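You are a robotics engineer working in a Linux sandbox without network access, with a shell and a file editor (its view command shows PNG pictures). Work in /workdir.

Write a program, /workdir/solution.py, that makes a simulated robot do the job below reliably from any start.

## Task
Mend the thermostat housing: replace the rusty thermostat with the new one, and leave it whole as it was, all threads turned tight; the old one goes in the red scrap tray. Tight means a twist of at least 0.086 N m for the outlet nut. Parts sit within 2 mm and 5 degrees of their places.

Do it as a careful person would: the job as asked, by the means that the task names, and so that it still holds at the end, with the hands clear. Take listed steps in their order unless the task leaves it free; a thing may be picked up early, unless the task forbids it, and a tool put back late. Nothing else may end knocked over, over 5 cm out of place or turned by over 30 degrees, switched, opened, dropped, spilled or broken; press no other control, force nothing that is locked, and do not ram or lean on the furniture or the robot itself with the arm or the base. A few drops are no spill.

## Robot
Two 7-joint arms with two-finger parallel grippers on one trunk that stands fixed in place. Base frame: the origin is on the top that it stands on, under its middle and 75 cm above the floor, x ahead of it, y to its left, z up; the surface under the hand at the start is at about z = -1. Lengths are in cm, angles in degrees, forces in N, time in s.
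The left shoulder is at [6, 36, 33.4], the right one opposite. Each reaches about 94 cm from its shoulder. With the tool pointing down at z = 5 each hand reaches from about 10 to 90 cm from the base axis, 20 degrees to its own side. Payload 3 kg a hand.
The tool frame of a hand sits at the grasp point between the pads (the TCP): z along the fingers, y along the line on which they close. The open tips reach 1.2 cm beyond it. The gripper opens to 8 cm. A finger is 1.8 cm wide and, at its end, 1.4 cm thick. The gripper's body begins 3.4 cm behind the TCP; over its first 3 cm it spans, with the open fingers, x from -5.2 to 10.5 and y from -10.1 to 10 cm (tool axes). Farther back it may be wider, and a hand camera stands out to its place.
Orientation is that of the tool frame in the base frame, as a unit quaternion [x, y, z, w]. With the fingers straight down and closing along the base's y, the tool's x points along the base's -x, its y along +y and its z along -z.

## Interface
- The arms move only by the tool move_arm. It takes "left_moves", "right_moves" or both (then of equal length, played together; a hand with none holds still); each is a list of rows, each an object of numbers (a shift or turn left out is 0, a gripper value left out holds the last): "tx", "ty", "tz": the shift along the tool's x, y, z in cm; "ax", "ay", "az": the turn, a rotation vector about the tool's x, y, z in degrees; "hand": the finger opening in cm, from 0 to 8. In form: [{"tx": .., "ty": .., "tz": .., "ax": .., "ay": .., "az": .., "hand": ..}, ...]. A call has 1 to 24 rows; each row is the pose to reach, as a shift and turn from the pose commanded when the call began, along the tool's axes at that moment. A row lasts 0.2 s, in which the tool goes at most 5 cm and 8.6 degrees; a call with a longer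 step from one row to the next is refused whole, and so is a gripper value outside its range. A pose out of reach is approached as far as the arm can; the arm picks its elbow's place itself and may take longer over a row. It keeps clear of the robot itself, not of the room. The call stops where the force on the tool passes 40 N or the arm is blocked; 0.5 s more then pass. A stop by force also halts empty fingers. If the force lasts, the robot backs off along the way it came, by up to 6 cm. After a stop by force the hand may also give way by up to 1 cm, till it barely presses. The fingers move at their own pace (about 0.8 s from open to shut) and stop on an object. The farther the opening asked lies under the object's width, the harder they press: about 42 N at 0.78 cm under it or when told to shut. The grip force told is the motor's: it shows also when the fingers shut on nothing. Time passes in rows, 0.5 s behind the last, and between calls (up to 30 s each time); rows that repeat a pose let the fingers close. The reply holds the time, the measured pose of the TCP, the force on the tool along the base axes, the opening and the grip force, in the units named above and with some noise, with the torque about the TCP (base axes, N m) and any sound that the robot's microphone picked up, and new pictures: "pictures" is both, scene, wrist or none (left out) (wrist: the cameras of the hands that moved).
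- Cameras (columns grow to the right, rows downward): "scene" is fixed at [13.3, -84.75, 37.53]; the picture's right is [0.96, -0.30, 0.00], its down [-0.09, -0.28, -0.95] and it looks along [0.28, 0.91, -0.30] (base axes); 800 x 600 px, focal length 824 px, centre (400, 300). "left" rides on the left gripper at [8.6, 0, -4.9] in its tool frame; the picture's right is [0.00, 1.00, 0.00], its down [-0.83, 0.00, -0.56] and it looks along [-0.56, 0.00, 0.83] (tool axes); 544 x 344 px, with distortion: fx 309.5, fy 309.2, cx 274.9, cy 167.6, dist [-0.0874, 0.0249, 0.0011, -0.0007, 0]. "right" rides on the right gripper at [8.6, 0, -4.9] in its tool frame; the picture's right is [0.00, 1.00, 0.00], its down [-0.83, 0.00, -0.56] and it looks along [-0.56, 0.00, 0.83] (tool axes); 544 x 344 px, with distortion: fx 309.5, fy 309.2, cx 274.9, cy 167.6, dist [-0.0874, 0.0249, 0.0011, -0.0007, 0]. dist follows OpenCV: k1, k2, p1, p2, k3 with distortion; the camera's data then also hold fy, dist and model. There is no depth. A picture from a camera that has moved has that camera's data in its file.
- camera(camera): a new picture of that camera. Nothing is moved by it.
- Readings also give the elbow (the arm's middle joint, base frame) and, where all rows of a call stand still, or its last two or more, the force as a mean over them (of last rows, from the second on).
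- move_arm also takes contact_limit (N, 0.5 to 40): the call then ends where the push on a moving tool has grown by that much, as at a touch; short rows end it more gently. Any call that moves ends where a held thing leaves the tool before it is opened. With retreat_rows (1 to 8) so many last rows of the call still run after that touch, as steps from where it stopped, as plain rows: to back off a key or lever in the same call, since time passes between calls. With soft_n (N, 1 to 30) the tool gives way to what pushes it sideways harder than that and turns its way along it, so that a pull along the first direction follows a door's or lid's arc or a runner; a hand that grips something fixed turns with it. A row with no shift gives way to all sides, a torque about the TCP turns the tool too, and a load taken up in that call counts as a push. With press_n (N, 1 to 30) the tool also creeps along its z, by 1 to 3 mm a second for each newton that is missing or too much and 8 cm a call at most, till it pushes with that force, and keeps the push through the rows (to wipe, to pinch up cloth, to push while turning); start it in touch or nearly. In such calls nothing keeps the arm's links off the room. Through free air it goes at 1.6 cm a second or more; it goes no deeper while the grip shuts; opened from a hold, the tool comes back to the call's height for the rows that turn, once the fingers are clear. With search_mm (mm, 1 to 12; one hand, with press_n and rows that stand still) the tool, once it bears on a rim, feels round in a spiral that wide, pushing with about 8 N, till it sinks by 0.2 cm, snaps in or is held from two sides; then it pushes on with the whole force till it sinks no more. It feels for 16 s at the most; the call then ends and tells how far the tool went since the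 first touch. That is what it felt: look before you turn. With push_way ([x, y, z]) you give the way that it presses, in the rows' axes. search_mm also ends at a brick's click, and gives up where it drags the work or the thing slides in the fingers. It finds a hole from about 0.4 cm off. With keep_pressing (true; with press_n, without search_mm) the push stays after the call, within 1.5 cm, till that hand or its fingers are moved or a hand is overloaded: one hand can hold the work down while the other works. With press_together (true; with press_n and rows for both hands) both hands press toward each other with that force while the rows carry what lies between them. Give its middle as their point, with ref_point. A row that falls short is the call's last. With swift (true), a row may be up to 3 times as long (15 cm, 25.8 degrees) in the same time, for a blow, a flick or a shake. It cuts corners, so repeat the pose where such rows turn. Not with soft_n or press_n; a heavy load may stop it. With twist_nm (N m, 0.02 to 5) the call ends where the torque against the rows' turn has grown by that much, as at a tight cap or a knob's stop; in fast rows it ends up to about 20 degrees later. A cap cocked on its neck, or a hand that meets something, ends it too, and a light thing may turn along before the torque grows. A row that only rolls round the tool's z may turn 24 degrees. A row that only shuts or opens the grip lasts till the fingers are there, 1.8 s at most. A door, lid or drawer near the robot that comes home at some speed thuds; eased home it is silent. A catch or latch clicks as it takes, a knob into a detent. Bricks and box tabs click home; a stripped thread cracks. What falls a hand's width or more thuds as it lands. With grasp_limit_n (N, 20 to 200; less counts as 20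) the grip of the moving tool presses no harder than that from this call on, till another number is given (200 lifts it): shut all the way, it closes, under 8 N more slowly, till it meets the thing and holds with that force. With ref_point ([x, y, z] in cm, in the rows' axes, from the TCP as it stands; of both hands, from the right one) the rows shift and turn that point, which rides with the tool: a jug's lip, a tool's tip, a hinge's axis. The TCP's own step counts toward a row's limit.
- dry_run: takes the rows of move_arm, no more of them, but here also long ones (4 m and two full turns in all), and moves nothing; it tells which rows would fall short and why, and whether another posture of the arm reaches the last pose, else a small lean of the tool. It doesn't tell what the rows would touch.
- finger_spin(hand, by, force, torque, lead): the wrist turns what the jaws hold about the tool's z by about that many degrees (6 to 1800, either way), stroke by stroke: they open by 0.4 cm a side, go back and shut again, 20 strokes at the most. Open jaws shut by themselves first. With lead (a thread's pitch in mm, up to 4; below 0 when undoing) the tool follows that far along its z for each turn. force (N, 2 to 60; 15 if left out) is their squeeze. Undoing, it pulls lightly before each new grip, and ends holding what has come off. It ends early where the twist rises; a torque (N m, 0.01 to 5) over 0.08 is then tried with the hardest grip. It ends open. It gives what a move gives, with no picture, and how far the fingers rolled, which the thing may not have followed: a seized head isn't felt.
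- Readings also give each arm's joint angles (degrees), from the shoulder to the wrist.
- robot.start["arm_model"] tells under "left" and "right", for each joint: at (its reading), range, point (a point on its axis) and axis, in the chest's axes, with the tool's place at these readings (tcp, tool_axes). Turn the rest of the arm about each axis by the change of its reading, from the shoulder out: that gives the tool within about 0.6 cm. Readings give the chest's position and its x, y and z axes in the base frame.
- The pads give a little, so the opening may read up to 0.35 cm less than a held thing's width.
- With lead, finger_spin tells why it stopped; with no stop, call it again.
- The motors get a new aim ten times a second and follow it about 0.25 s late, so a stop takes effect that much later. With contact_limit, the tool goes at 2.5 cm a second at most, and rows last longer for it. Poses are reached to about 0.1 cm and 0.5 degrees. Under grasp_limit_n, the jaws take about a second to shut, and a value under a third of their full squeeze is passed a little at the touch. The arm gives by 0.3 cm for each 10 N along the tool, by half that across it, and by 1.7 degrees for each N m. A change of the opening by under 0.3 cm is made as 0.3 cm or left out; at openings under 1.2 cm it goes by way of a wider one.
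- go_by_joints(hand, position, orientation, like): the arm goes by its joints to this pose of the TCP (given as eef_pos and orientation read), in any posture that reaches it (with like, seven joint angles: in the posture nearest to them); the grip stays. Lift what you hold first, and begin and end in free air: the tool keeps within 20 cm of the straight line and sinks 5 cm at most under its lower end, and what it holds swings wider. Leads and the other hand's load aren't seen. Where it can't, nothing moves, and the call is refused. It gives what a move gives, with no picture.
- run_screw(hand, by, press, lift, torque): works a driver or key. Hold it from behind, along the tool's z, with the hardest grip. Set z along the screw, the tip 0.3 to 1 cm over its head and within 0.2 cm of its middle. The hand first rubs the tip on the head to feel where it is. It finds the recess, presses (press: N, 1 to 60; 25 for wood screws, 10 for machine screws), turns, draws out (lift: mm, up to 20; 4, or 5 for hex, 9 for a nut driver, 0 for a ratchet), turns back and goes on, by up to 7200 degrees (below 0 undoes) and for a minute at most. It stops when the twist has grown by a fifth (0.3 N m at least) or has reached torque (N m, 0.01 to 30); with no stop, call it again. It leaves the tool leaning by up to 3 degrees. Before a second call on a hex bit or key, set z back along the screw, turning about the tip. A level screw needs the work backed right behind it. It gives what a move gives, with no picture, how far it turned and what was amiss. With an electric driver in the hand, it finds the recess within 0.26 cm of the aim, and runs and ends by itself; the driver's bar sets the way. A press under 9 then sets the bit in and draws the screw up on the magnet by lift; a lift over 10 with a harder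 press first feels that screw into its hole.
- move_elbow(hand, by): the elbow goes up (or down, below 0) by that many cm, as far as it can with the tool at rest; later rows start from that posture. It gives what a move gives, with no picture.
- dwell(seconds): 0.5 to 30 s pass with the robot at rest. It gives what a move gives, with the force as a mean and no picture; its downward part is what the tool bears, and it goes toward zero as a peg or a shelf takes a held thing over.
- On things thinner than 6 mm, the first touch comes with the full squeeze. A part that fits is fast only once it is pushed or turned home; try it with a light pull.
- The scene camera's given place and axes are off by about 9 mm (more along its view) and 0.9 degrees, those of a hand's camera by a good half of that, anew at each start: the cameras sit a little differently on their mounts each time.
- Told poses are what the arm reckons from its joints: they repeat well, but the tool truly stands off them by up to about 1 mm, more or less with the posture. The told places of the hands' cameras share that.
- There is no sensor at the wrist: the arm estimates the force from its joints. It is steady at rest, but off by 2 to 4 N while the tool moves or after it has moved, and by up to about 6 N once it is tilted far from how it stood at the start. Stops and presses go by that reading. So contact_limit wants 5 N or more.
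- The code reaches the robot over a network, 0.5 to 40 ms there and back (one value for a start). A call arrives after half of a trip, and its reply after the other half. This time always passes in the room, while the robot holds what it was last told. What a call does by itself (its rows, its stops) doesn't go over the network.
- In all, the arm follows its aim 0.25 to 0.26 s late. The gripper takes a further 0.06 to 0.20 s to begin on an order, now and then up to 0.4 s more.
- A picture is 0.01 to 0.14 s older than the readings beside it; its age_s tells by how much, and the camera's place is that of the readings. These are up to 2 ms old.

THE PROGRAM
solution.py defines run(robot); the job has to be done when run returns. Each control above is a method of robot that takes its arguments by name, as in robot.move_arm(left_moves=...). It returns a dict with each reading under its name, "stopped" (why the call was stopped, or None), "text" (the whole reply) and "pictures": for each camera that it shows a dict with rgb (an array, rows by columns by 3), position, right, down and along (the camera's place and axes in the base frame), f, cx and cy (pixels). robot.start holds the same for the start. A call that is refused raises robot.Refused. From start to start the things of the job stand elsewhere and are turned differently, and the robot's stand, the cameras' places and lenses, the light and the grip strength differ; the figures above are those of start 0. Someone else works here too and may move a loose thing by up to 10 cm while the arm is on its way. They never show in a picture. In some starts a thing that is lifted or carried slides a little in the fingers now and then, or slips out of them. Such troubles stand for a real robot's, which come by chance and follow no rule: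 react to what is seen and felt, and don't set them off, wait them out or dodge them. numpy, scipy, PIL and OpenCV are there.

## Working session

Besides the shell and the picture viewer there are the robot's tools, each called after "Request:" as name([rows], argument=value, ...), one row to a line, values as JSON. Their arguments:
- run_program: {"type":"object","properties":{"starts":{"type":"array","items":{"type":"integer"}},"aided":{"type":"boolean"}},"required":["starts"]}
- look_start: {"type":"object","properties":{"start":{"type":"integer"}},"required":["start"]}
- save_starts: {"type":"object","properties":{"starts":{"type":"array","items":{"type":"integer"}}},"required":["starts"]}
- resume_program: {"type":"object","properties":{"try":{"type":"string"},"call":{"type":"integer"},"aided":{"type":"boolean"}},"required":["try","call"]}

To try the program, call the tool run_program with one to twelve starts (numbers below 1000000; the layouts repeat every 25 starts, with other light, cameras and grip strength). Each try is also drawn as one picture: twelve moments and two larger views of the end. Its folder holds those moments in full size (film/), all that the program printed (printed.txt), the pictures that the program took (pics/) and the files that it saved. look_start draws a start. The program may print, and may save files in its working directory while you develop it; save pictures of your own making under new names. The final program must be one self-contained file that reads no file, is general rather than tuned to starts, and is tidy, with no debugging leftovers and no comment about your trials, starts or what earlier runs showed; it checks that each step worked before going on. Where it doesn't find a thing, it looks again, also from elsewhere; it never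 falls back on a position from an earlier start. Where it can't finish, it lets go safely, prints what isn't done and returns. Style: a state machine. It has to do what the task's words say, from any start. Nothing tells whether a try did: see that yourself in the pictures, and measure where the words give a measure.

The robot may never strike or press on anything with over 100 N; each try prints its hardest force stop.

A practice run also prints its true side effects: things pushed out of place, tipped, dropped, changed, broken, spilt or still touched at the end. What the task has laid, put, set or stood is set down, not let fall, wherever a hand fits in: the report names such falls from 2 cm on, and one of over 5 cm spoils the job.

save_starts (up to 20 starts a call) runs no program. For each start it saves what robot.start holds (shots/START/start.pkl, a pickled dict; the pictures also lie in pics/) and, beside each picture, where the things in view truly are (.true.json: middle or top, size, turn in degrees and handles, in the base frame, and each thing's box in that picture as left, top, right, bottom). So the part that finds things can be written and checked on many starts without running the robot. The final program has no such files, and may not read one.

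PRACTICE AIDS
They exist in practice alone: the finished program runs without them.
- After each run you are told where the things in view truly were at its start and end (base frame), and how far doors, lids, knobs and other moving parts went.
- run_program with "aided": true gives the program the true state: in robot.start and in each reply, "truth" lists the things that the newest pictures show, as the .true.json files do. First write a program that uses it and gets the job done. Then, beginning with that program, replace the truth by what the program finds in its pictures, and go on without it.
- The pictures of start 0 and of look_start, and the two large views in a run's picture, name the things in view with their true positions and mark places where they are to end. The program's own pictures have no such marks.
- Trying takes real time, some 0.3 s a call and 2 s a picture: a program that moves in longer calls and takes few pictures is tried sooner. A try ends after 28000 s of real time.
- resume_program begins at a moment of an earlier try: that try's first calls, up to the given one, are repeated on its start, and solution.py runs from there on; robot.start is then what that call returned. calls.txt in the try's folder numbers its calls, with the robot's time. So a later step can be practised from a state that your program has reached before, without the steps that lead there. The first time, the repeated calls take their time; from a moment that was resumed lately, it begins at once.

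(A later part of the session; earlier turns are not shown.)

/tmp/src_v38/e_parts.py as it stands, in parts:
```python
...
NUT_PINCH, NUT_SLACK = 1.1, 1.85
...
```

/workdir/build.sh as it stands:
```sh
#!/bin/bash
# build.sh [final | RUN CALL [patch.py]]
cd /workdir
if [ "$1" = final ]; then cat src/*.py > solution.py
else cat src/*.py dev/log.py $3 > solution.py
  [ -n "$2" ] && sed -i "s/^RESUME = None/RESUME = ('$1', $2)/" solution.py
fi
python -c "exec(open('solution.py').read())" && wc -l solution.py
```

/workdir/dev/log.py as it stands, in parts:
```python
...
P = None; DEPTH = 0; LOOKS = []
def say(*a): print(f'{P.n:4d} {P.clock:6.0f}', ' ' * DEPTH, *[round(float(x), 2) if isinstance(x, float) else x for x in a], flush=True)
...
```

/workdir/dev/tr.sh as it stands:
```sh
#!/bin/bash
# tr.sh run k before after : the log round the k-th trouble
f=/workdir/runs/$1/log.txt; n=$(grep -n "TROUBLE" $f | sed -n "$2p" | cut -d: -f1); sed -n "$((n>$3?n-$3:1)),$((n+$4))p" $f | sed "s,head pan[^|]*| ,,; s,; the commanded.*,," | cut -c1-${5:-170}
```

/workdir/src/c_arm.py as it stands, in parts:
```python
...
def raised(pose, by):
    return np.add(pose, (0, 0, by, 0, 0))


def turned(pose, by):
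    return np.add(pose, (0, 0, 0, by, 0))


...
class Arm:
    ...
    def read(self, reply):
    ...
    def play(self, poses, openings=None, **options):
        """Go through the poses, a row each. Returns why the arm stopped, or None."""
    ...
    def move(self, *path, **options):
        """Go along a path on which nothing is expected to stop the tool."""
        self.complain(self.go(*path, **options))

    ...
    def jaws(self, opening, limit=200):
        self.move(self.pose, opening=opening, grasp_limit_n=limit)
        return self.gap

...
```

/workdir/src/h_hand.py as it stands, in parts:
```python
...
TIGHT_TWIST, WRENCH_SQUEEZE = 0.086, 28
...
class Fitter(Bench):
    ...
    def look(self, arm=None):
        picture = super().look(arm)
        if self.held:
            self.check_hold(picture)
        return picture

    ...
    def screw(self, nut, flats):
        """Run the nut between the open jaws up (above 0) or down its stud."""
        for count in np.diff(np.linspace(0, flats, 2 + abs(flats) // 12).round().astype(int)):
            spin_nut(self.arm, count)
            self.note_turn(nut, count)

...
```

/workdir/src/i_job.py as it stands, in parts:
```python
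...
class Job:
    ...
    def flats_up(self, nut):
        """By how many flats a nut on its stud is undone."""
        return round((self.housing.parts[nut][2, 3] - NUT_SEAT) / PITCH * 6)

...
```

```bash
cd /workdir && for d in runs/039_*; do echo == $d; grep "TROUBLE\|!! \|make_way\|search ==\|stand_up ==" $d/log.txt | sed "s,head pan[^|]*| ,,; s,; the commanded.*,,; s,=======.*,,; s,  *, ,g" | cut -c1-150; done; cat runs/039_start404/printed.txt | head
```

```text
== runs/039_start400
 322 648 TROUBLE in approach no hand gets there l1 r8 r229 r228 l21
 769 1277 TROUBLE in tighten_nut the housing turns along with a nut
== runs/039_start401
 237 538 TROUBLE in approach no hand gets there l228 r5 l2 l1 r227
== runs/039_start402
 232 533 TROUBLE in approach no hand gets there l127 r1 l1 l1 r227
 284 607 TROUBLE in approach no hand gets there l1 r227 l147 l142 r231
== runs/039_start403
 264 584 TROUBLE in approach no hand gets there l228 r160 r1 r1 l129
== runs/039_start404
 112 222 !! move_arm stopped in row 13 (left hand): the held thing left the tool
 112 222 TROUBLE in undo_nut the left arm stopped: stopped in row 13 (left hand): the held thing left the tool
 114 223 TROUBLE in check_hold the nut has slipped out of the fingers
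 116 225 search 
 288 590 TROUBLE in approach no hand gets there l125 r2 l3 l1 r128
 345 681 TROUBLE in approach no hand gets there l1 r128 l179 l180 r228
 425 794 !! move_arm stopped in row 5 (left hand): the held thing left the tool
 425 794 TROUBLE in approach the left arm stopped: stopped in row 5 (left hand): the held thing left the tool
 427 795 TROUBLE in check_hold the outlet has slipped out of the fingers
 429 798 search 
 445 817 TROUBLE in approach no hand gets there l4 l3 r2 l2
 477 853 TROUBLE in approach no hand gets there l2 r7 l123 l127 r142
1045 1580 TROUBLE in tighten_nut a nut does not get tight
== runs/039_start405
 260 572 TROUBLE in approach no hand gets there l228 r178 r1 r1 l14
 314 666 TROUBLE in approach no hand gets there l15 r1 r244 r238 l127
 445 829 TROUBLE in approach no hand gets there l2 r3 r144 r144 l147
 445 829 TROUBLE in approach no hand gets there l1 r18 l2 r3 l1 r2 r129 r132 l128
 447 844 TROUBLE in approach no hand gets there l125 r2 r133 r133 l352
 659 1144 make_way 
== runs/039_start406
 18 33 TROUBLE in approach no hand gets there l124 l123 r18
== runs/039_start408
 314 639 TROUBLE in approach no hand gets there l1 r2 r233 r232 l135
== runs/039_start412
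 269 590 TROUBLE in approach no hand gets there l228 r182 r1 r1 l125
 326 686 TROUBLE in approach no hand gets there l125 r1 r242 r240 l122
== runs/039_start413
 362 713 TROUBLE in approach no hand gets there l147 l124 r135
== runs/039_start421
 288 598 TROUBLE in approach no hand gets there l1 r12 r229 r230 l142
== runs/039_start423
 261 579 TROUBLE in approach no hand gets there l148 r245 r6 r1 l127
 339 693 TROUBLE in approach no hand gets there l127 r1 l242 l230 r141
 354 737 TROUBLE in approach no hand gets there r170 r162 l137
 945 1517 TROUBLE in tighten_nut a nut does not get tight
1171 1785 TROUBLE in tighten_nut the housing turns along with a nut
1365 2010 TROUBLE in approach no hand gets there l229 r2 r150 r135 l246
Done. Twists of the nuts: 0.11 N m, 0.12 N m, 0.11 N m
```

View /workdir/runs/039_start413/film.png

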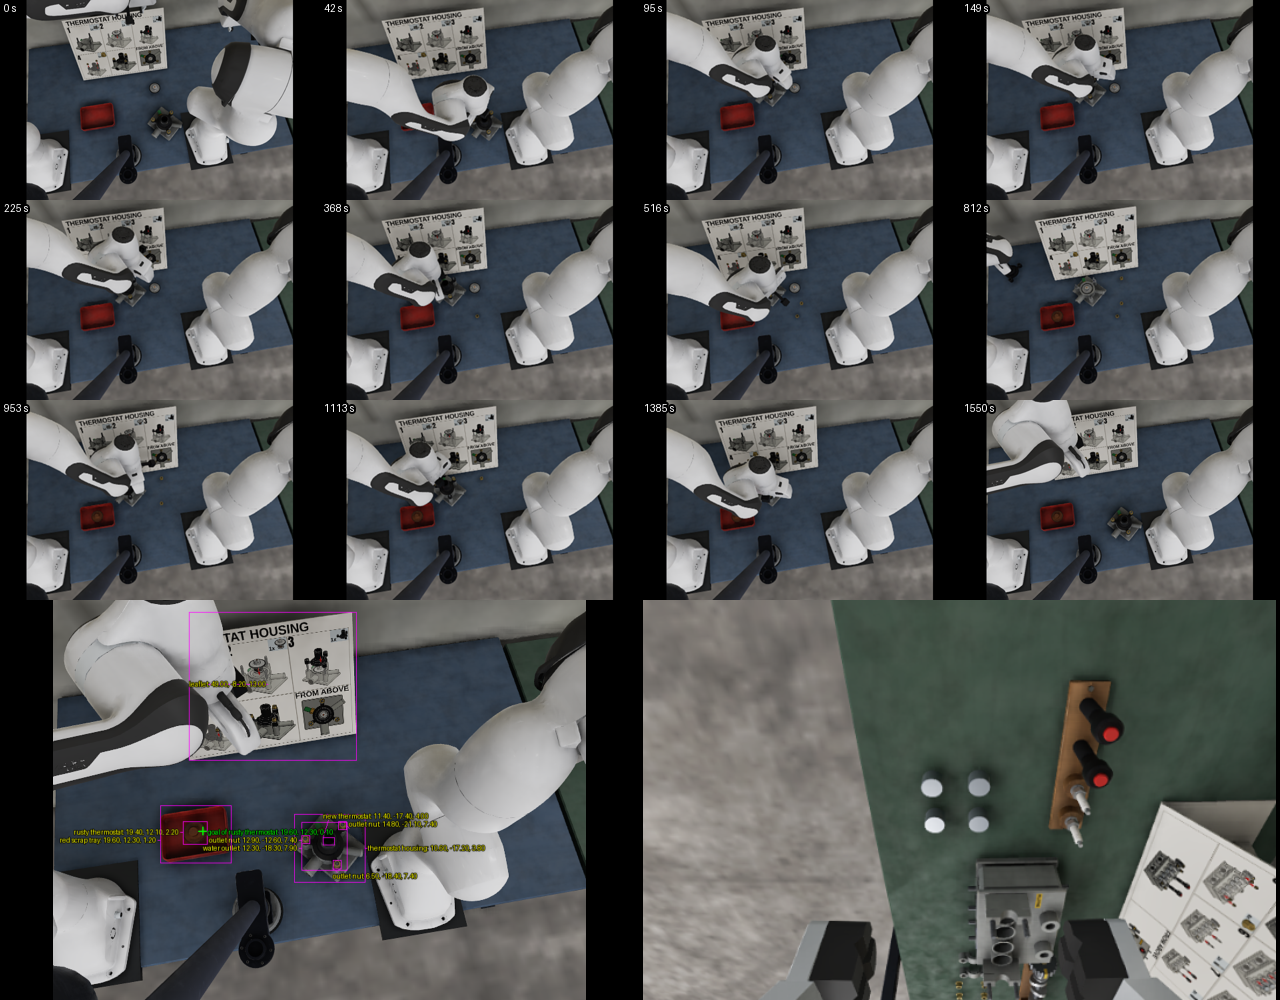

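```bash
cd /workdir && grep -n "wrench_nut\|TROUBLE\|=====\|grasp nut" runs/039_start404/log.txt | awk -F: '$1>0' | tail -62 | sed 's/hyaw.*//; s/  */ /g' | cut -c1-130
```

```text
313: 678 1143 wrench_nut -60 0.09 
317: 686 1151 wrench_nut -60 0.04 
321: 694 1159 wrench_nut -60 0.11 
325: 697 1160 fit_nut ========= cpu 101
331: 710 1175 grasp nut 1.25 27.8 [-0.04 0. 1.51] F [1.3 0.9 1.1]
343: 734 1198 tighten_nut ========= cpu 102
349: 759 1287 wrench_nut -60 0.0 
353: 770 1299 wrench_nut -60 0.0 
357: 781 1310 wrench_nut -60 0.0 
361: 792 1322 wrench_nut -60 0.0 
365: 803 1334 wrench_nut -60 0.0 
369: 814 1345 wrench_nut -60 0.0 
373: 825 1356 wrench_nut -60 0.0 
377: 836 1368 wrench_nut -60 0.0 
381: 847 1379 wrench_nut -60 0.0 
385: 857 1389 wrench_nut -60 0.08 
389: 868 1400 wrench_nut -60 -0.09 
393: 879 1411 wrench_nut -60 0.02 
397: 890 1422 wrench_nut -60 -0.02 
401: 901 1434 wrench_nut -60 0.08 
405: 912 1445 wrench_nut -60 0.09 
409: 923 1456 wrench_nut -60 -0.04 
413: 934 1467 wrench_nut -60 0.0 
417: 945 1479 wrench_nut -60 0.06 
421: 956 1490 wrench_nut -60 0.08 
425: 967 1502 wrench_nut -60 0.04 
429: 978 1513 wrench_nut -60 0.03 
433: 989 1524 wrench_nut -60 0.02 
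437:1000 1535 wrench_nut -60 0.07 
441:1011 1546 wrench_nut -60 0.08 
445:1022 1558 wrench_nut -60 0.01 
449:1033 1569 wrench_nut -60 0.09 
453:1044 1580 wrench_nut -60 0.04 
455:1045 1580 TROUBLE in tighten_nut a nut does not get tight
457:1045 1580 recover ========= cpu 108
458:1047 1583 tighten_nut ========= cpu 108
467:1070 1604 wrench_nut -60 -0.09 
471:1081 1615 wrench_nut -60 0.01 
475:1092 1626 wrench_nut -60 0.05 
479:1103 1637 wrench_nut -60 0.02 
483:1114 1648 wrench_nut -60 -0.04 
487:1125 1661 wrench_nut -60 -0.02 
491:1136 1672 wrench_nut -60 0.12 
495:1139 1674 fit_nut ========= cpu 110
501:1151 1689 grasp nut 1.4 28.5 [-0. 0. 1.45] F [0.6 1.2 2. ]
513:1175 1710 tighten_nut ========= cpu 111
519:1200 1799 wrench_nut -60 0.0 
523:1211 1810 wrench_nut -60 0.0 
527:1222 1821 wrench_nut -60 0.0 
531:1233 1833 wrench_nut -60 0.0 
535:1244 1844 wrench_nut -60 0.0 
539:1255 1855 wrench_nut -60 0.0 
543:1266 1866 wrench_nut -60 0.0 
547:1277 1878 wrench_nut -60 0.0 
551:1288 1889 wrench_nut -60 0.0 
555:1297 1898 wrench_nut -60 -0.07 1.87/0.00 
559:1306 1906 wrench_nut -60 0.01 1.87/0.09 
563:1315 1916 wrench_nut -60 0.04 1.87/0.03 
567:1324 1924 wrench_nut -60 0.03 1.87/0.03 
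571:1333 1933 wrench_nut -60 0.11 1.87/-0.09 
575:1336 1934 put_back ========= cpu 114
588:1360 1958 finish ========= cpu 118
```

```bash
cd /workdir && dev/tr.sh 039_start400 2 12 30 150 | sed 's/hyaw.*//; s/  */ /g' | grep -v " go \| settle "
```

```text
 746 1253 wrench_nut -60 0.09 
 747 1253 sees housing True 0.84 [25.03 -8.8 -1.01] 3.81 
 757 1266 wrench_nut -60 -0.01 
 758 1266 sees housing True 0.79 [25.01 -8.71 -1.01] 3.44 
 768 1277 wrench_nut -60 0.06 
 769 1277 sees housing True 0.81 [24.35 -9.05 -1.01] -4.63 
 769 1277 TROUBLE in tighten_nut the housing turns along with a nut
TIGHTEN_NUT: the housing turns along with a nut
 769 1277 recover ========= cpu 62
 771 1280 tighten_nut ========= cpu 62
 774 1282 approach left [ 22.21 -4.54 12.69 -64.63 0. ] cost l1 q [ 43. 5. 24. 150. -4. 26. 6.]
 775 1282 sees housing True 0.79 [24.35 -9.07 -1.01] -4.46 
 777 1284 sees housing True 0.82 [24.35 -9.05 -1.01] -4.6 
 783 1289 sees housing True 0.85 [24.37 -9.05 -1.01] -4.55 
 792 1299 wrench_nut -60 0.08 
 793 1299 sees housing True 0.84 [24.36 -8.96 -1.01] -4.95 
 802 1309 wrench_nut -60 0.14 
 803 1309 sees housing True 0.81 [24.29 -8.94 -1.01] -5.41 
 805 1310 sees housing True 0.78 [24.32 -8.96 -1.01] -5.32 
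 805 1310 sits nut True 0.87 [-0. 0. -0.02] 0.0 
 805 1310 fit_nut ========= cpu 63
 808 1317 approach left [ 33.1 -24.88 12.69 -119.84 0. ] cost l3 r228 l2 q [ 56. 36. 12. 100. -9. 46. -48.]
 809 1317 sees nut True 1.0 [ 33.1 -24.87 -1. ] -120.21 
 811 1322 sees nut True 0.93 [ 33.06 -24.89 -1. ] -119.92 
 818 1328 grasp nut 1.24 28.1 [-0.05 0. 1.49] F [-1.1 -2.2 1.4]
 820 1329 check_hold nut 1.0 gap 1.24 fit [-0.05 0. 1.52] [-0. 0. 0.] hold [-0.05 0. 1.49] 
 823 1334 approach left [ 21.45 -13. 12.69 -117.32 0.06] cost l4 l17 q [ 56. 15. 15. 135. -7. 31. -40.]
 824 1334 check_hold nut 1.0 gap 1.24 fit [-0.05 0. 1.55] [0. 0. 0.] hold [-0.05 0. 1.49] 
 824 1334 sees housing True 0.83 [24.33 -8.97 -1.01] -5.62 
```

```bash
cd /workdir && for d in runs/039_*; do echo -n "${d#*_}: "; grep "wrench_nut -60\|tighten_nut ==" $d/log.txt | awk '{if($3=="tighten_nut")printf "| "; else if($5=="0.0")printf "."; else printf " %s", $5}'; echo; done; cat > dev/e14.py <<'E'

def PATCH(job):
    bench, arm = job.bench, job.bench.arm
    nut = next(nut for nut in job.nuts if nut in job.housing.parts and nut not in job.twists)
    def tq(n=6):
        v = []
        for _ in range(n):
            arm.read(P.dwell(seconds=0.5)); v.append(arm.twist)
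        return np.array(v)
    def yaws():
        bench.look()
        n = min((t for t in P.truth if t['name'] == 'outlet nut'), key=lambda t: np.linalg.norm(np.array(t['centre']) - arm.position), default={'yaw': None})
        return n['yaw'], [t['yaw'] for t in P.truth if 'housing' in t['name']]
    say(P.dwell(seconds=3)['text'][:1500])
    say('rest', tq(16))
    say('rest4', [P.dwell(seconds=4)[arm.side + '_ft_torque'][2] for _ in range(6)])
    v = []
    for _ in range(6):
        arm.play([arm.pose] * 8); v.append(arm.twist)
    say('rows8', v, arm.reply['text'][:900])
    bench.screw(nut, 2 - job.flats_up(nut))
    for k in range(5):
        middle = arm.pose
        arm.move(turned(middle, 30), opening=NUT_SLACK, turn=20)
        say('open', tq(4))
        arm.jaws(0, WRENCH_SQUEEZE)
        arm.move(raised(arm.pose, -0.45), step=0.06)
        say('shut', arm.gap, tq(4), arm.force, yaws())
        g0 = arm.gap
        for j in range(8):
            arm.move(turned(arm.pose, -7.5)); t = arm.twist
            say('  step', j, arm.gap, t, tq(4), arm.force, yaws())
            g0 = min(g0, arm.gap)
            if arm.gap > g0 + 0.09: break
        arm.move(raised(arm.pose, 0.35), step=0.2)
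        say('raised', arm.gap, tq(4), arm.force, yaws())
        arm.jaws(NUT_SLACK)
        say('opened', arm.gap, tq(4), arm.force, yaws())
        arm.move(middle)
    raise ValueError('end')
E
./build.sh 039_start404 734 dev/e14.py
```

```text
start400: | ......... 0.19| .......... 0.09 0.09 -0.01 0.06|  0.08 0.14| ........ 0.15
start401: | ........ 0.2| ........ 0.05 0.02 0.13| ........ 0.16
start402: | ........ 0.08 0.07 0.09 0.06 0.05 -0.05 0.16| ......... 0.02 0.07 -0.1 -0.04 0.07 0.07 0.04 -0.03 -0.01. -0.01 0.14| ........ 0.12
start403: | ........ 0.1 0.01 0.06 0.17| ........ 0.16| ........ -0.11 -0.05 0.16
start404: | .......... 0.05. 0.09 0.04 0.11| ......... 0.08 -0.09 0.02 -0.02 0.08 0.09 -0.04. 0.06 0.08 0.04 0.03 0.02 0.07 0.08 0.01 0.09 0.04|  -0.09 0.01 0.05 0.02 -0.04 -0.02 0.12| ......... -0.07 0.01 0.04 0.03 0.11
start405: | ........ 0.08 -0.1 -0.11 0.06 0.21| ........ 0.03 -0.03 -0.15 0.02 0.09 0.09 0.04 0.04 0.04 0.04 0.09 0.06 0.2| ........ 0.15
start406: | ........ 0.14| ........ 0.1 0.04 0.03 0.23| ........ 0.09 0.17
start408: | ........ 0.14| ........ 0.03 0.05 0.09 0.03 0.07 0.15| ........ 0.09 0.2
start412: | ......... 0.16| ......... 0.06 0.16| .......... 0.1 0.06 0.05 0.08 0.06 0.11
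start413: | ........ 0.1 0.17| ........ 0.11| ........ 0.3
start421: | ........ 0.18| ........ 0.12| ........ 0.18
start423: | ........ 0.12| ........ 0.08 -0.01 -0.03 0.04 -0.08 0.05. 0.08 0.1 0.02 0.06 0.04 0.07 0.06 -0.02 0.05 0.02 0.09 0.06|  -0.01 0.01 0.01 0.01 -0.02 -0.06 0.03 -0.03 -0.09 -0.06 0.1 -0.01 0.08 0.03 -0.09 -0.08 -0.02 0.07.|  0.08 -0.03 0.03 0.1 0.02 -0.06 0.08 0.06 -0.05 -0.04 -0.04 -0.02 0.1 0.01 -0.01. 0.11| ........ -0.04. -0.01 -0.08 -0.05 0.09 0.06 -0.09 0.07. 0.1 0.03 0.2
1950 solution.py
```

Request:
resume_program(try="039_start404", call=734, aided=true)

```text
start 404: the program ran to its end; ended at 1648 s after 386 calls; force stops 0; side effects: none; picture: runs/040_start404/film.png
truly, at the start (base frame, cm): thermostat housing middle [21.7, -21.9, 3.9], turned -59.0 degrees; new thermostat middle [27.1, -37.0, 1.8], turned 109.0 degrees; water outlet middle [23.1, -20.6, 7.9], turned -59.0 degrees; outlet nut middle [26.3, -18.6, 7.5], turned -59.0 degrees; outlet nut middle [17.7, -18.8, 7.5], turned -59.0 degrees; outlet nut middle [22.1, -26.2, 7.5], turned -59.0 degrees; scrap top [17.6, 10.2, 0.1], turned -77.0 degrees; leaflet middle [43.4, -2.7, 13.0], turned -66.0 degrees
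truly, at the end (base frame, cm): thermostat housing middle [25.9, -15.9, 3.9], turned -34.0 degrees; water outlet middle [26.6, -14.2, 7.9], turned -34.0 degrees; outlet nut middle [28.7, -11.0, 7.5], turned 113.0 degrees; outlet nut middle [20.9, -14.8, 7.5], turned -99.0 degrees; rusty thermostat middle [18.4, 7.6, 2.2], turned -127.0 degrees; scrap top [17.6, 10.2, 0.1], turned -77.0 degrees; leaflet middle [43.4, -2.7, 13.0], turned -66.0 degrees; red scrap tray middle [17.6, 10.2, 1.2], turned -77.0 degrees
Traceback (most recent call last):
  File "solution.py", line 1901, in run
    PATCH(job)
    ~~~~~^^^^^
  File "solution.py", line 1950, in PATCH
    raise ValueError('end')
ValueError: end
```

```bash
cd /workdir && grep -v " go \|sees" runs/040_start404/log.txt | sed 's/  */ /g' | cut -c1-200
```

```text
 735 1201 clock: 1201.3
left_eef_pos: [20.89, -14.74, 9.37]
left_orientation: [1.0, -0.026, -0.003, 0.0]
left_wrist_force: [0.5, 1.1, 0.1]
left_mean force: [0.56, 1.09, 0.16]
left_ft_torque: [-0.11, 0.06, -0.09]
left_finger_gap: 1.83
left_grasp_force: 0.1
left_joint angles: [23.2, 31.4, 47.8, 129.0, -40.5, 35.9, -81.7]
left_elbow: [23.09, 22.01, 57.5]
right_eef_pos: [5.96, -91.95, 38.92]
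right_orientation: [0.707, 0.707, 0.002, -0.001]
right_wrist_force: [0.3, -1.2, -1.8]
right_mean force: [0.33, -1.14, -1.74]
right_ft_torque: [0.19, 0.14, 0.01]
right_finger_gap: 8.0
right_grasp_force: 0.1
right_joint angles: [-83.6, 0.1, -6.5, 109.8, 0.2, 70.2, -0.2]
right_elbow: [5.99, -44.3, 65.0]
chest position: [0.02, -0.01, 33.41]
chest axes: [[1.0, 0.0, 0.0], [0.0, 1.0, 0.0], [0.0, 0.0, 1.0]]
 751 1218 rest [-0.09 -0.09 -0.09 -0.1 -0.08 -0.09 -0.09 -0.09 -0.09 -0.09 -0.09 -0.09 -0.09 -0.09 -0.08 -0.09]
 757 1245 rest4 [-0.09, -0.08, -0.08, -0.09, -0.08, -0.09]
 763 1257 rows8 [-0.09, -0.08, -0.09, -0.08, -0.08, -0.08] clock: 1257.3
left_eef_pos: [20.89, -14.74, 9.37]
left_orientation: [1.0, -0.026, -0.003, 0.0]
left_wrist_force: [0.6, 1.1, 0.4]
left_mean force: [0.58, 1.08, 0.24]
left_ft_torque: [-0.13, 0.07, -0.08]
left_finger_gap: 1.83
left_grasp_force: 0.0
left_joint angles: [23.2, 31.4, 47.8, 129.0, -40.5, 35.9, -81.7]
left_elbow: [23.09, 22.01, 57.5]
right_eef_pos: [5.96, -91.95, 38.92]
right_orientation: [0.707, 0.707, 0.002, -0.001]
right_wrist_force: [0.4, -1.0, -1.8]
right_mean force: [0.42, -1.01, -1.72]
right_ft_torque: [0.18, 0.15, 0.0]
right_finger_gap: 8.0
right_grasp_force: 0.0
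right_joint angles: [-83.6, 0.1, -6.5, 109.8, 0.2, 70.2, -0.2]
right_elbow: [5.99, -44.3, 65.0]
left joints allow a turn about the tool's z of: [140.0, -260.0]
chest position: [0.02, -0.01, 33.41]
chest axes: [[1.0, 0.0, 0.0], [0.0, 1.0, 0.0], [0.0, 0.0, 1.0]]
 784 1359 open [0.04 0.03 0.04 0.04]
 791 1366 shut 1.21 [0.03 0.03 0.04 0.04] [-1.5 4.3 10.5] (-3.0, [-34.0])
 797 1371 step 0 1.21 -0.05 [-0.06 -0.06 -0.05 -0.07] [-1. 3.3 11.5] (-11.0, [-34.0])
 803 1376 step 1 1.21 0.09 [0.09 0.08 0.08 0.07] [-0.3 4.6 10.2] (-18.0, [-34.0])
 809 1381 step 2 1.21 0.06 [0.05 0.07 0.07 0.06] [0.5 2.4 9.1] (-25.0, [-34.0])
 815 1386 step 3 1.21 0.01 [0.02 0.02 0.03 0.02] [ 1.4 1.8 10.7] (-33.0, [-34.0])
 821 1390 step 4 1.21 0.04 [0.04 0.04 0.03 0.05] [1.3 3.2 9.9] (-40.0, [-34.0])
 827 1395 step 5 1.21 0.1 [0.12 0.12 0.12 0.13] [ 0.8 1.4 10.9] (-48.0, [-34.0])
 833 1400 step 6 1.21 0.05 [0.01 0.02 0.02 0.02] [-0.7 0.9 9.4] (-55.0, [-33.0])
 839 1405 step 7 1.21 0.05 [0.04 0.05 0.03 0.04] [-0.1 0.6 9.7] (-63.0, [-33.0])
 845 1410 raised 1.21 [0.04 0.03 0.04 0.04] [ 0.4 -2.6 1.9] (-63.0, [-34.0])
 851 1416 opened 1.83 [0.1 0.09 0.1 0.1 ] [ 2. -0.4 -0.5] (-63.0, [-34.0])
 857 1422 open [0.02 0.01 0.02 0.01]
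 864 1429 shut 1.21 [0.03 0.04 0.04 0.03] [-0.2 4.5 13.5] (-63.0, [-34.0])
 870 1434 step 0 1.21 0.05 [0.05 0.05 0.06 0.06] [ 0.9 3.6 10.5] (-70.0, [-34.0])
 876 1439 step 1 1.21 0.03 [0.03 0.03 0.04 0.05] [-0.3 4.5 10.8] (-78.0, [-34.0])
 882 1444 step 2 1.21 0.12 [0.08 0.09 0.09 0.06] [ 1.1 4.2 10.9] (-85.0, [-34.0])
 888 1449 step 3 1.25 0.27 [0.17 0.19 0.18 0.19] [-1.6 3.4 10.3] (-91.0, [-34.0])
 894 1454 step 4 1.25 0.33 [0.24 0.21 0.2 0.18] [-2.1 3.3 10.8] (-97.0, [-34.0])
 900 1458 step 5 1.29 0.23 [0.18 0.19 0.18 0.17] [ 1.7 2.3 11.2] (-98.0, [-34.0])
 906 1463 step 6 1.36 0.31 [0.26 0.24 0.21 0.19] [0.2 0.3 9.9] (-98.0, [-34.0])
 912 1468 raised 1.36 [0.21 0.17 0.21 0.18] [ 0.5 -2.2 3.7] (-98.0, [-34.0])
 918 1474 opened 1.83 [0.09 0.09 0.08 0.09] [ 0.8 -0.1 1.4] (-98.0, [-34.0])
 924 1480 open [0.01 0.01 0.01 0.01]
 931 1487 shut 1.36 [0.07 0.06 0.05 0.06] [-0.4 4.2 11. ] (-98.0, [-34.0])
 937 1492 step 0 1.4 0.06 [ 0.02 0.02 0.02 -0.01] [-1.3 3.4 11.2] (-98.0, [-34.0])
 943 1497 step 1 1.36 0.02 [-0.04 -0.05 -0.04 -0.06] [-2.3 2.1 10.8] (-98.0, [-34.0])
 949 1501 step 2 1.33 -0.01 [-0.03 -0.05 -0.08 -0.04] [-1. 2. 12.5] (-98.0, [-34.0])
 955 1506 step 3 1.25 -0.06 [-0.07 -0.04 -0.1 -0.03] [-0.2 2.8 11.1] (-97.0, [-34.0])
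 961 1511 step 4 1.25 0.26 [0.21 0.16 0.13 0.19] [ 0. 5.9 11.9] (-98.0, [-34.0])
 967 1516 step 5 1.29 0.24 [0.19 0.15 0.13 0.14] [-0.1 4. 10.8] (-98.0, [-34.0])
 973 1521 step 6 1.36 0.26 [0.21 0.2 0.21 0.17] [ 0.4 2.3 11.2] (-98.0, [-34.0])
 979 1526 raised 1.36 [0.16 0.18 0.18 0.22] [ 2.2 -2. 2.8] (-98.0, [-34.0])
 985 1531 opened 1.83 [0.02 0.02 0.02 0.01] [1.3 0.3 0.2] (-98.0, [-34.0])
 991 1537 open [ 0. 0. -0.01 0.01]
 998 1544 shut 1.36 [0.05 0.05 0.05 0.06] [-0.1 6.2 12.5] (-99.0, [-34.0])
1004 1549 step 0 1.4 -0.03 [-0.03 -0.02 -0.06 -0.06] [-0.5 3.9 11.1] (-99.0, [-34.0])
1010 1554 step 1 1.36 0.01 [ 0.02 0.02 0.02 -0.01] [-1.7 2.6 11.2] (-98.0, [-34.0])
1016 1559 step 2 1.33 -0.15 [-0.18 -0.21 -0.2 -0.19] [-0.9 1.4 10.8] (-98.0, [-34.0])
1022 1564 step 3 1.25 -0.15 [-0.19 -0.18 -0.19 -0.18] [-0.7 5.4 11.6] (-98.0, [-34.0])
1028 1569 step 4 1.25 0.18 [0.17 0.09 0.11 0.13] [-1.8 2.9 11.8] (-98.0, [-34.0])
1034 1574 step 5 1.29 0.19 [0.14 0.05 0.08 0.06] [-0.5 0.2 10.7] (-98.0, [-34.0])
1040 1578 step 6 1.36 0.16 [0.13 0.12 0.16 0.1 ] [-1. -1. 9.8] (-98.0, [-34.0])
1046 1584 raised 1.36 [0.12 0.15 0.13 0.12] [ 0.7 -0.8 0.4] (-99.0, [-34.0])
1052 1589 opened 1.83 [-0.05 -0.04 -0.03 -0.04] [0.9 0.3 0.9] (-99.0, [-34.0])
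1058 1595 open [0.02 0.01 0.02 0.01]
1065 1602 shut 1.36 [0.03 0.07 0.05 0.06] [-0.7 5. 11.6] (-99.0, [-34.0])
1071 1607 step 0 1.4 0.01 [-0.04 0.01 -0.04 -0.03] [-0.3 3.7 11.3] (-99.0, [-34.0])
1077 1612 step 1 1.36 0.02 [0.02 0.02 0. 0.03] [-1.2 3.1 11. ] (-98.0, [-34.0])
1083 1617 step 2 1.33 0.03 [-0.01 -0.06 0.02 0.02] [-1.9 2.1 10.2] (-98.0, [-34.0])
1089 1622 step 3 1.25 -0.1 [-0.18 -0.14 -0.14 -0.13] [-1.5 2.5 11.5] (-98.0, [-34.0])
1095 1626 step 4 1.25 0.11 [0.09 0.03 0.05 0.03] [-0.3 3.1 11.4] (-98.0, [-34.0])
1101 1631 step 5 1.29 0.21 [0.13 0.11 0.07 0.07] [-0.6 4.6 12.3] (-98.0, [-34.0])
1107 1636 step 6 1.36 0.07 [0.06 0.01 0.03 0.04] [-0.3 0.8 8.8] (-98.0, [-34.0])
1113 1641 raised 1.36 [ 0.01 0.02 -0.01 0.04] [ 0.5 0.8 -0.6] (-99.0, [-34.0])
1119 1646 opened 1.83 [-0.02 -0.02 -0.03 -0.02] [ 0.5 -0.6 -0.8] (-99.0, [-34.0])
Traceback (most recent call last):
 File "solution.py", line 1901, in run
 PATCH(job)
 ~~~~~^^^^^
 File "solution.py", line 1950, in PATCH
 raise ValueError('end')
ValueError: end

1120 1648 END
```

```bash
cd /workdir && dev/tr.sh 039_start405 3 4 14 170 | grep -v " go \| settle \|sees"| sed 's/  */ /g'; grep -n -A8 "make_way ==" runs/039_start405/log.txt | cut -c1-140 | grep -v "sees\|settle"; echo; grep "=====\|TROUBLE\|grasp\|approach" runs/039_start423/log.txt | sed 's/  */ /g; s/ q \[.*//; s/=====.*//' | cut -c1-120 | sed -n '22,75p'
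```

```text
 441 826 check_hold outlet 0.96 gap 3.28 fit [ 0.01 -0.03 4.78] [ 0.2 -0. 0. ] hold [ 0.03 -0. 4.73] 
 445 829 sits outlet True 0.89 [ 0.02 0.01 -0.03] 0.16 
 445 829 fit_nut ========= cpu 76
 445 829 TROUBLE in approach no hand gets there l2 r3 r144 r144 l147
 445 829 TROUBLE in approach no hand gets there l1 r18 l2 r3 l1 r2 r129 r132 l128
FIT_NUT: no hand gets there
 445 829 recover ========= cpu 88
 447 844 fit_nut ========= cpu 88
 447 844 TROUBLE in approach no hand gets there l125 r2 r133 r133 l352
 450 860 approach right [30. 20.07 13.37 59.81 42. ] cost l1 r25 l125 r2 l1 r2 r19 r19 l18 q [ 62. 54. 5. 64. 0. 104. 7.]
 458 868 grasp nut 1.24 24.5 [-1.16 0. 1.34] F [-1.6 1.7 0.4]
 460 869 check_hold nut 0.89 gap 1.24 fit [-1.1 0. 1.27] [ 0. 0. -0.] hold [-1.16 0. 1.34] 
 463 876 approach right [ 16.02 -0.03 13.64 -60. 42.01] cost r21 r26 q [ 59. -6. 10. 162. 99. 33. 36.]
 464 876 check_hold nut 0.96 gap 1.24 fit [-1.16 0. 1.34] [-0. -0. 0.] hold [-1.16 0. 1.34] 
292: 659   1144  make_way ========= cpu 107
293- 662   1158   approach right [25.9  11.12 13.37 78.91  0.  ] cost l2 r2 l2 r1 r0 q [ 73.  13.  -6. 135.   2.  32. -14.]
298- 678   1170   grasp housing 3.2 25.4 [-0.06  0.   10.01] F [-1.9  1.   0.4]
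299- 680   1171   check_hold housing 0.95 gap 3.2 fit [-0.08 -0.02 10.01] [-0.1 -0.  -0. ] hold [-0.06  0.   10.01]  
300- 683   1174   approach right [31.98 20.98 15.2  54.2   0.16] cost r4 q [ 76.  27. -11. 110.   7.  44.   6.]

 240 555 approach right [ 24.6 13.24 12.91 230.84 0. ] cost l1 r13 r1 r1 l127
 248 562 grasp outlet 3.22 40.0 [-0.04 -0. 4.73] F [-0.8 -0.7 -0.7]
 253 569 approach right [ 21.05 -5.98 13.25 200.31 -0.1 ] cost r11 r31
 261 579 scrap_old 
 261 579 TROUBLE in approach no hand gets there l148 r245 r6 r1 l127
 264 599 approach right [ 24.57 13.24 10.01 190.72 0. ] cost l1 r2 l8 r23 l1 r10 r6 r1 l127
 272 605 grasp rusty thermostat 1.97 40.0 [-0.18 -0. 4.31] F [-0.7 -1.2 -1.9]
 277 613 approach right [ 30.04 -10. 12.82 179.91 -0.19] cost r9 r26
 297 654 approach left [ 30.07 -9.97 10.01 -60.73 15. ] cost l8 r23 r1 r1 l1 r3
 300 656 approach left [ 29.82 -9.66 13.21 -50. 0. ] cost l0
 305 661 approach left [ 30.33 -9.66 13.21 -130. 0. ] cost l1
 310 665 approach left [ 30.42 -10.17 13.21 -210. 0. ] cost l1
 315 671 approach left [ 30.05 -9.98 7.71 -160.52 15. ] cost l0 l1 r1
 325 678 grasp rusty thermostat 1.97 39.6 [-1.16 -0. 4.31] F [-0.4 -0.5 1.6]
 330 685 approach left [ 5.13 -13.81 10.67 -52.68 15.15] cost l13 l25
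 339 693 fit_new 
 339 693 TROUBLE in approach no hand gets there l127 r1 l242 l230 r141
 351 734 approach right [ -1.11 20. 10.01 -60.32 42. ] cost l1 r7 l127 r1 l1 r2 l29 l26 r11 l15
 354 737 TROUBLE in approach no hand gets there r170 r162 l137
 360 748 approach right [ 13.12 2.39 31.21 130. 0. ] cost r16 r1 l2 r11
 366 759 approach right [ -0.19 13.81 7.71 220.1 -28. ] cost r14 r15 l136
 376 766 grasp new thermostat 1.97 40.3 [2.16 0. 4.13] F [-1.2 0. -0.4]
 381 775 approach right [ 29.97 -9.91 10.85 120.17 -28.15] cost r14 r20
 392 787 approach right [29.93 -9.92 7.71 99.97 0. ] cost l127 r1 r3
 401 794 grasp new thermostat 1.97 39.9 [-0. -0. 4.41] F [ 0. -1.1 -0.5]
 406 800 approach right [ 24.55 13.22 12.93 210.78 0.12] cost r5 r17
 424 814 fit_outlet 
 427 818 approach right [ 21.06 -5.98 10.01 120.9 0. ] cost l6 r2 l127 r1 r7 r14 l1
 436 826 grasp outlet 3.26 40.2 [0.01 0. 4.81] F [-0.6 -0.5 0. ]
 444 839 approach right [ 24.56 13.25 13.35 150.86 -0.06] cost r229 r16 r4
 459 855 fit_nut 
 462 858 approach right [ 31. 1.1 12.91 120.04 0. ] cost l229 r2 r8 r9 l12
 470 867 grasp nut 1.22 40.3 [-0.08 -0. 1.46] F [-1.8 -0.4 -1. ]
 475 873 approach right [20.26 10.64 12.87 38.89 0.06] cost r5
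 488 885 tighten_nut 
 603 1072 fit_nut 
 606 1079 approach right [ 29.06 -3.85 12.91 120.06 0. ] cost l7 r3 r6 r13 l2
 614 1088 grasp nut 1.22 40.5 [ 0.01 -0. 1.49] F [ 0.5 -0.9 -1.5]
 619 1093 approach right [ 28.85 10.63 12.9 157.84 -0.26] cost r4
 634 1106 tighten_nut 
 945 1517 TROUBLE in tighten_nut a nut does not get tight
 945 1517 recover 
 947 1519 tighten_nut 
 950 1522 approach right [ 28.72 10.7 12.91 144.05 0. ] cost r1
1171 1785 TROUBLE in tighten_nut the housing turns along with a nut
1171 1785 recover 
1173 1788 tighten_nut 
1176 1790 approach right [ 28.59 10.58 12.91 129.68 0. ] cost r1
1365 2010 fit_nut 
1365 2010 TROUBLE in approach no hand gets there l229 r2 r150 r135 l246
1372 2037 approach right [ 30.02 25.18 12.91 239.91 -15. ] cost l1 r5 l229 r2 l1 r1 r137 r27 l16 r1
1381 2047 grasp nut 1.22 40.1 [ 0.46 -0. 1.65] F [ 0.5 -0.8 -2.5]
1390 2064 approach right [ 28.99 0.01 10.41 120. -15.04] cost r25 r21 r18
1401 2076 approach right [ 29.06 0.14 12.91 120.07 0. ] cost l229 r2 r5 r5 l6
```

```bash
cd /workdir && for s in 405 423; do grep "=====\|TROUBLE\|grasp\|approach\|sees nut\|spot" runs/039_start$s/log.txt | sed 's/  */ /g; s/ q \[.*//; s/=====.*//' | cut -c1-110 | awk '$1>30 && $1<450' | grep -v "grasp nut\|thermostat" | head -34; echo; done
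```

```text
 31 45 approach right [ 19.01 12.55 13.76 210. 0. ] cost r1
 33 46 undo_nut 
 36 51 approach right [ 20.98 7.73 13.37 115.92 0. ] cost l15 r3 r2
 84 190 approach right [30.01 1. 13.4 0. -0.1 ] cost r10 r21
 92 201 sees nut True 0.92 [29.93 0.98 -0.33] -0.33 
 92 201 undo_nut 
 96 210 approach right [ 21.59 16.3 13.37 236.27 0. ] cost l15 r3 r3
 144 345 approach right [ 30.02 20.03 13.39 240. -0.06] cost r9 r23
 152 356 sees nut True 1.0 [30. 20.07 -0.33] -120.19 
 152 356 undo_nut 
 155 373 approach right [18.89 12.01 13.37 78.19 0. ] cost l14 r3 l2 r2 l1 r1 r1
 163 379 grasp housing 3.2 25.3 [ 0. -0. 9.97] F [-2.3 0.7 -1.4]
 168 382 approach right [26. 10.99 11.75 78.58 -0.09] cost r1
 179 393 approach right [21.09 11.13 13.37 -1.61 0. ] cost r2
 228 532 approach right [ 13.94 15.1 13.4 120. 0.22] cost r25 r37
 236 542 sees nut True 0.96 [13.97 14.88 -0.33] 120.03 
 236 542 remove_outlet 
 239 547 approach right [ 25.85 11.11 13.37 120.5 0. ] cost l1 r2 r1
 247 554 grasp outlet 3.28 25.2 [-0.05 0. 4.75] F [-0.8 -0.3 0.2]
 252 562 approach right [ 42.03 31.95 13.73 119.91 -0.1 ] cost r6 r18
 260 572 scrap_old 
 260 572 TROUBLE in approach no hand gets there l228 r178 r1 r1 l14
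 263 592 approach right [ 25.93 11.15 10.47 120.08 0. ] cost l1 r2 l3 r3 l1 r7 r1 r1 l14
 277 608 approach right [40.83 23. 13.28 0. -0.04] cost r10 r24
 289 635 approach right [ 41.03 23.07 8.17 180.39 42. ] cost l3 r3 r3 r2 l6
 305 658 approach right [ 29.25 39.67 11.26 -25.74 42.09] cost r16 r20
 314 666 fit_new 
 314 666 TROUBLE in approach no hand gets there l15 r1 r244 r238 l127
 317 686 approach right [10.37 -9.9 10.47 0.49 42. ] cost l1 r5 l15 r1 l1 r1 r7 r3 l3
 332 699 approach right [ 17.01 -12. 5.8 -0. 42.2 ] cost r2 r19
 352 731 approach left [ 17.01 -12.02 10.47 -20.33 0. ] cost l15 r1 r227 r228 l2 r3
 355 733 approach left [ 16.75 -11.72 13.67 -50. 0. ] cost l0
 360 738 approach left [ 17.26 -11.72 13.67 -130. 0. ] cost l1
 365 742 approach left [ 17.35 -12.22 13.67 -210. 0. ] cost l1

 31 47 approach right [ 16.23 10.16 13.06 210. 0. ] cost r1
 33 48 undo_nut 
 36 63 approach right [ 16.1 10.02 12.91 209.45 0. ] cost l16 r3 l2 r2 l2 r1 r1
 45 70 grasp housing 3.24 40.4 [0.06 0. 9.99] F [ 0.1 -0.6 -0.4]
 50 74 approach right [ 24.95 12.97 10.74 209.65 0. ] cost r1
 62 88 approach right [20.52 10.64 12.91 29.42 0. ] cost r1
 112 229 approach right [ 30.93 1.11 12.97 120. 0.03] cost r12 r25
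 120 240 sees nut True 0.95 [31. 1.1 -0.79] 120.04 
 120 240 undo_nut 
 123 242 approach right [ 29.01 10.64 12.91 149.63 0. ] cost l6 r2 r2
 171 382 approach right [ 29.06 -3.89 12.96 240. 0.09] cost r17 r32
 179 393 sees nut True 0.98 [29.06 -3.85 -0.79] -119.94 
 179 393 undo_nut 
 182 399 approach right [24.56 18.2 12.91 90.51 0. ] cost l7 r2 r3 r2 l229
 229 540 approach right [ 30.02 25.03 12.95 240. -0.16] cost r16 r30
 237 550 sees nut True 0.98 [30.02 25.18 -0.79] -120.09 
 237 550 remove_outlet 
 240 555 approach right [ 24.6 13.24 12.91 230.84 0. ] cost l1 r13 r1 r1 l127
 248 562 grasp outlet 3.22 40.0 [-0.04 -0. 4.73] F [-0.8 -0.7 -0.7]
 253 569 approach right [ 21.05 -5.98 13.25 200.31 -0.1 ] cost r11 r31
 261 579 scrap_old 
 261 579 TROUBLE in approach no hand gets there l148 r245 r6 r1 l127
 264 599 approach right [ 24.57 13.24 10.01 190.72 0. ] cost l1 r2 l8 r23 l1 r10 r6 r1 l127
 277 613 approach right [ 30.04 -10. 12.82 179.91 -0.19] cost r9 r26
 297 654 approach left [ 30.07 -9.97 10.01 -60.73 15. ] cost l8 r23 r1 r1 l1 r3
 300 656 approach left [ 29.82 -9.66 13.21 -50. 0. ] cost l0
 305 661 approach left [ 30.33 -9.66 13.21 -130. 0. ] cost l1
 310 665 approach left [ 30.42 -10.17 13.21 -210. 0. ] cost l1
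 315 671 approach left [ 30.05 -9.98 7.71 -160.52 15. ] cost l0 l1 r1
 330 685 approach left [ 5.13 -13.81 10.67 -52.68 15.15] cost l13 l25
 339 693 fit_new 
 339 693 TROUBLE in approach no hand gets there l127 r1 l242 l230 r141
 351 734 approach right [ -1.11 20. 10.01 -60.32 42. ] cost l1 r7 l127 r1 l1 r2 l29 l26 r11 l15
 354 737 TROUBLE in approach no hand gets there r170 r162 l137
```

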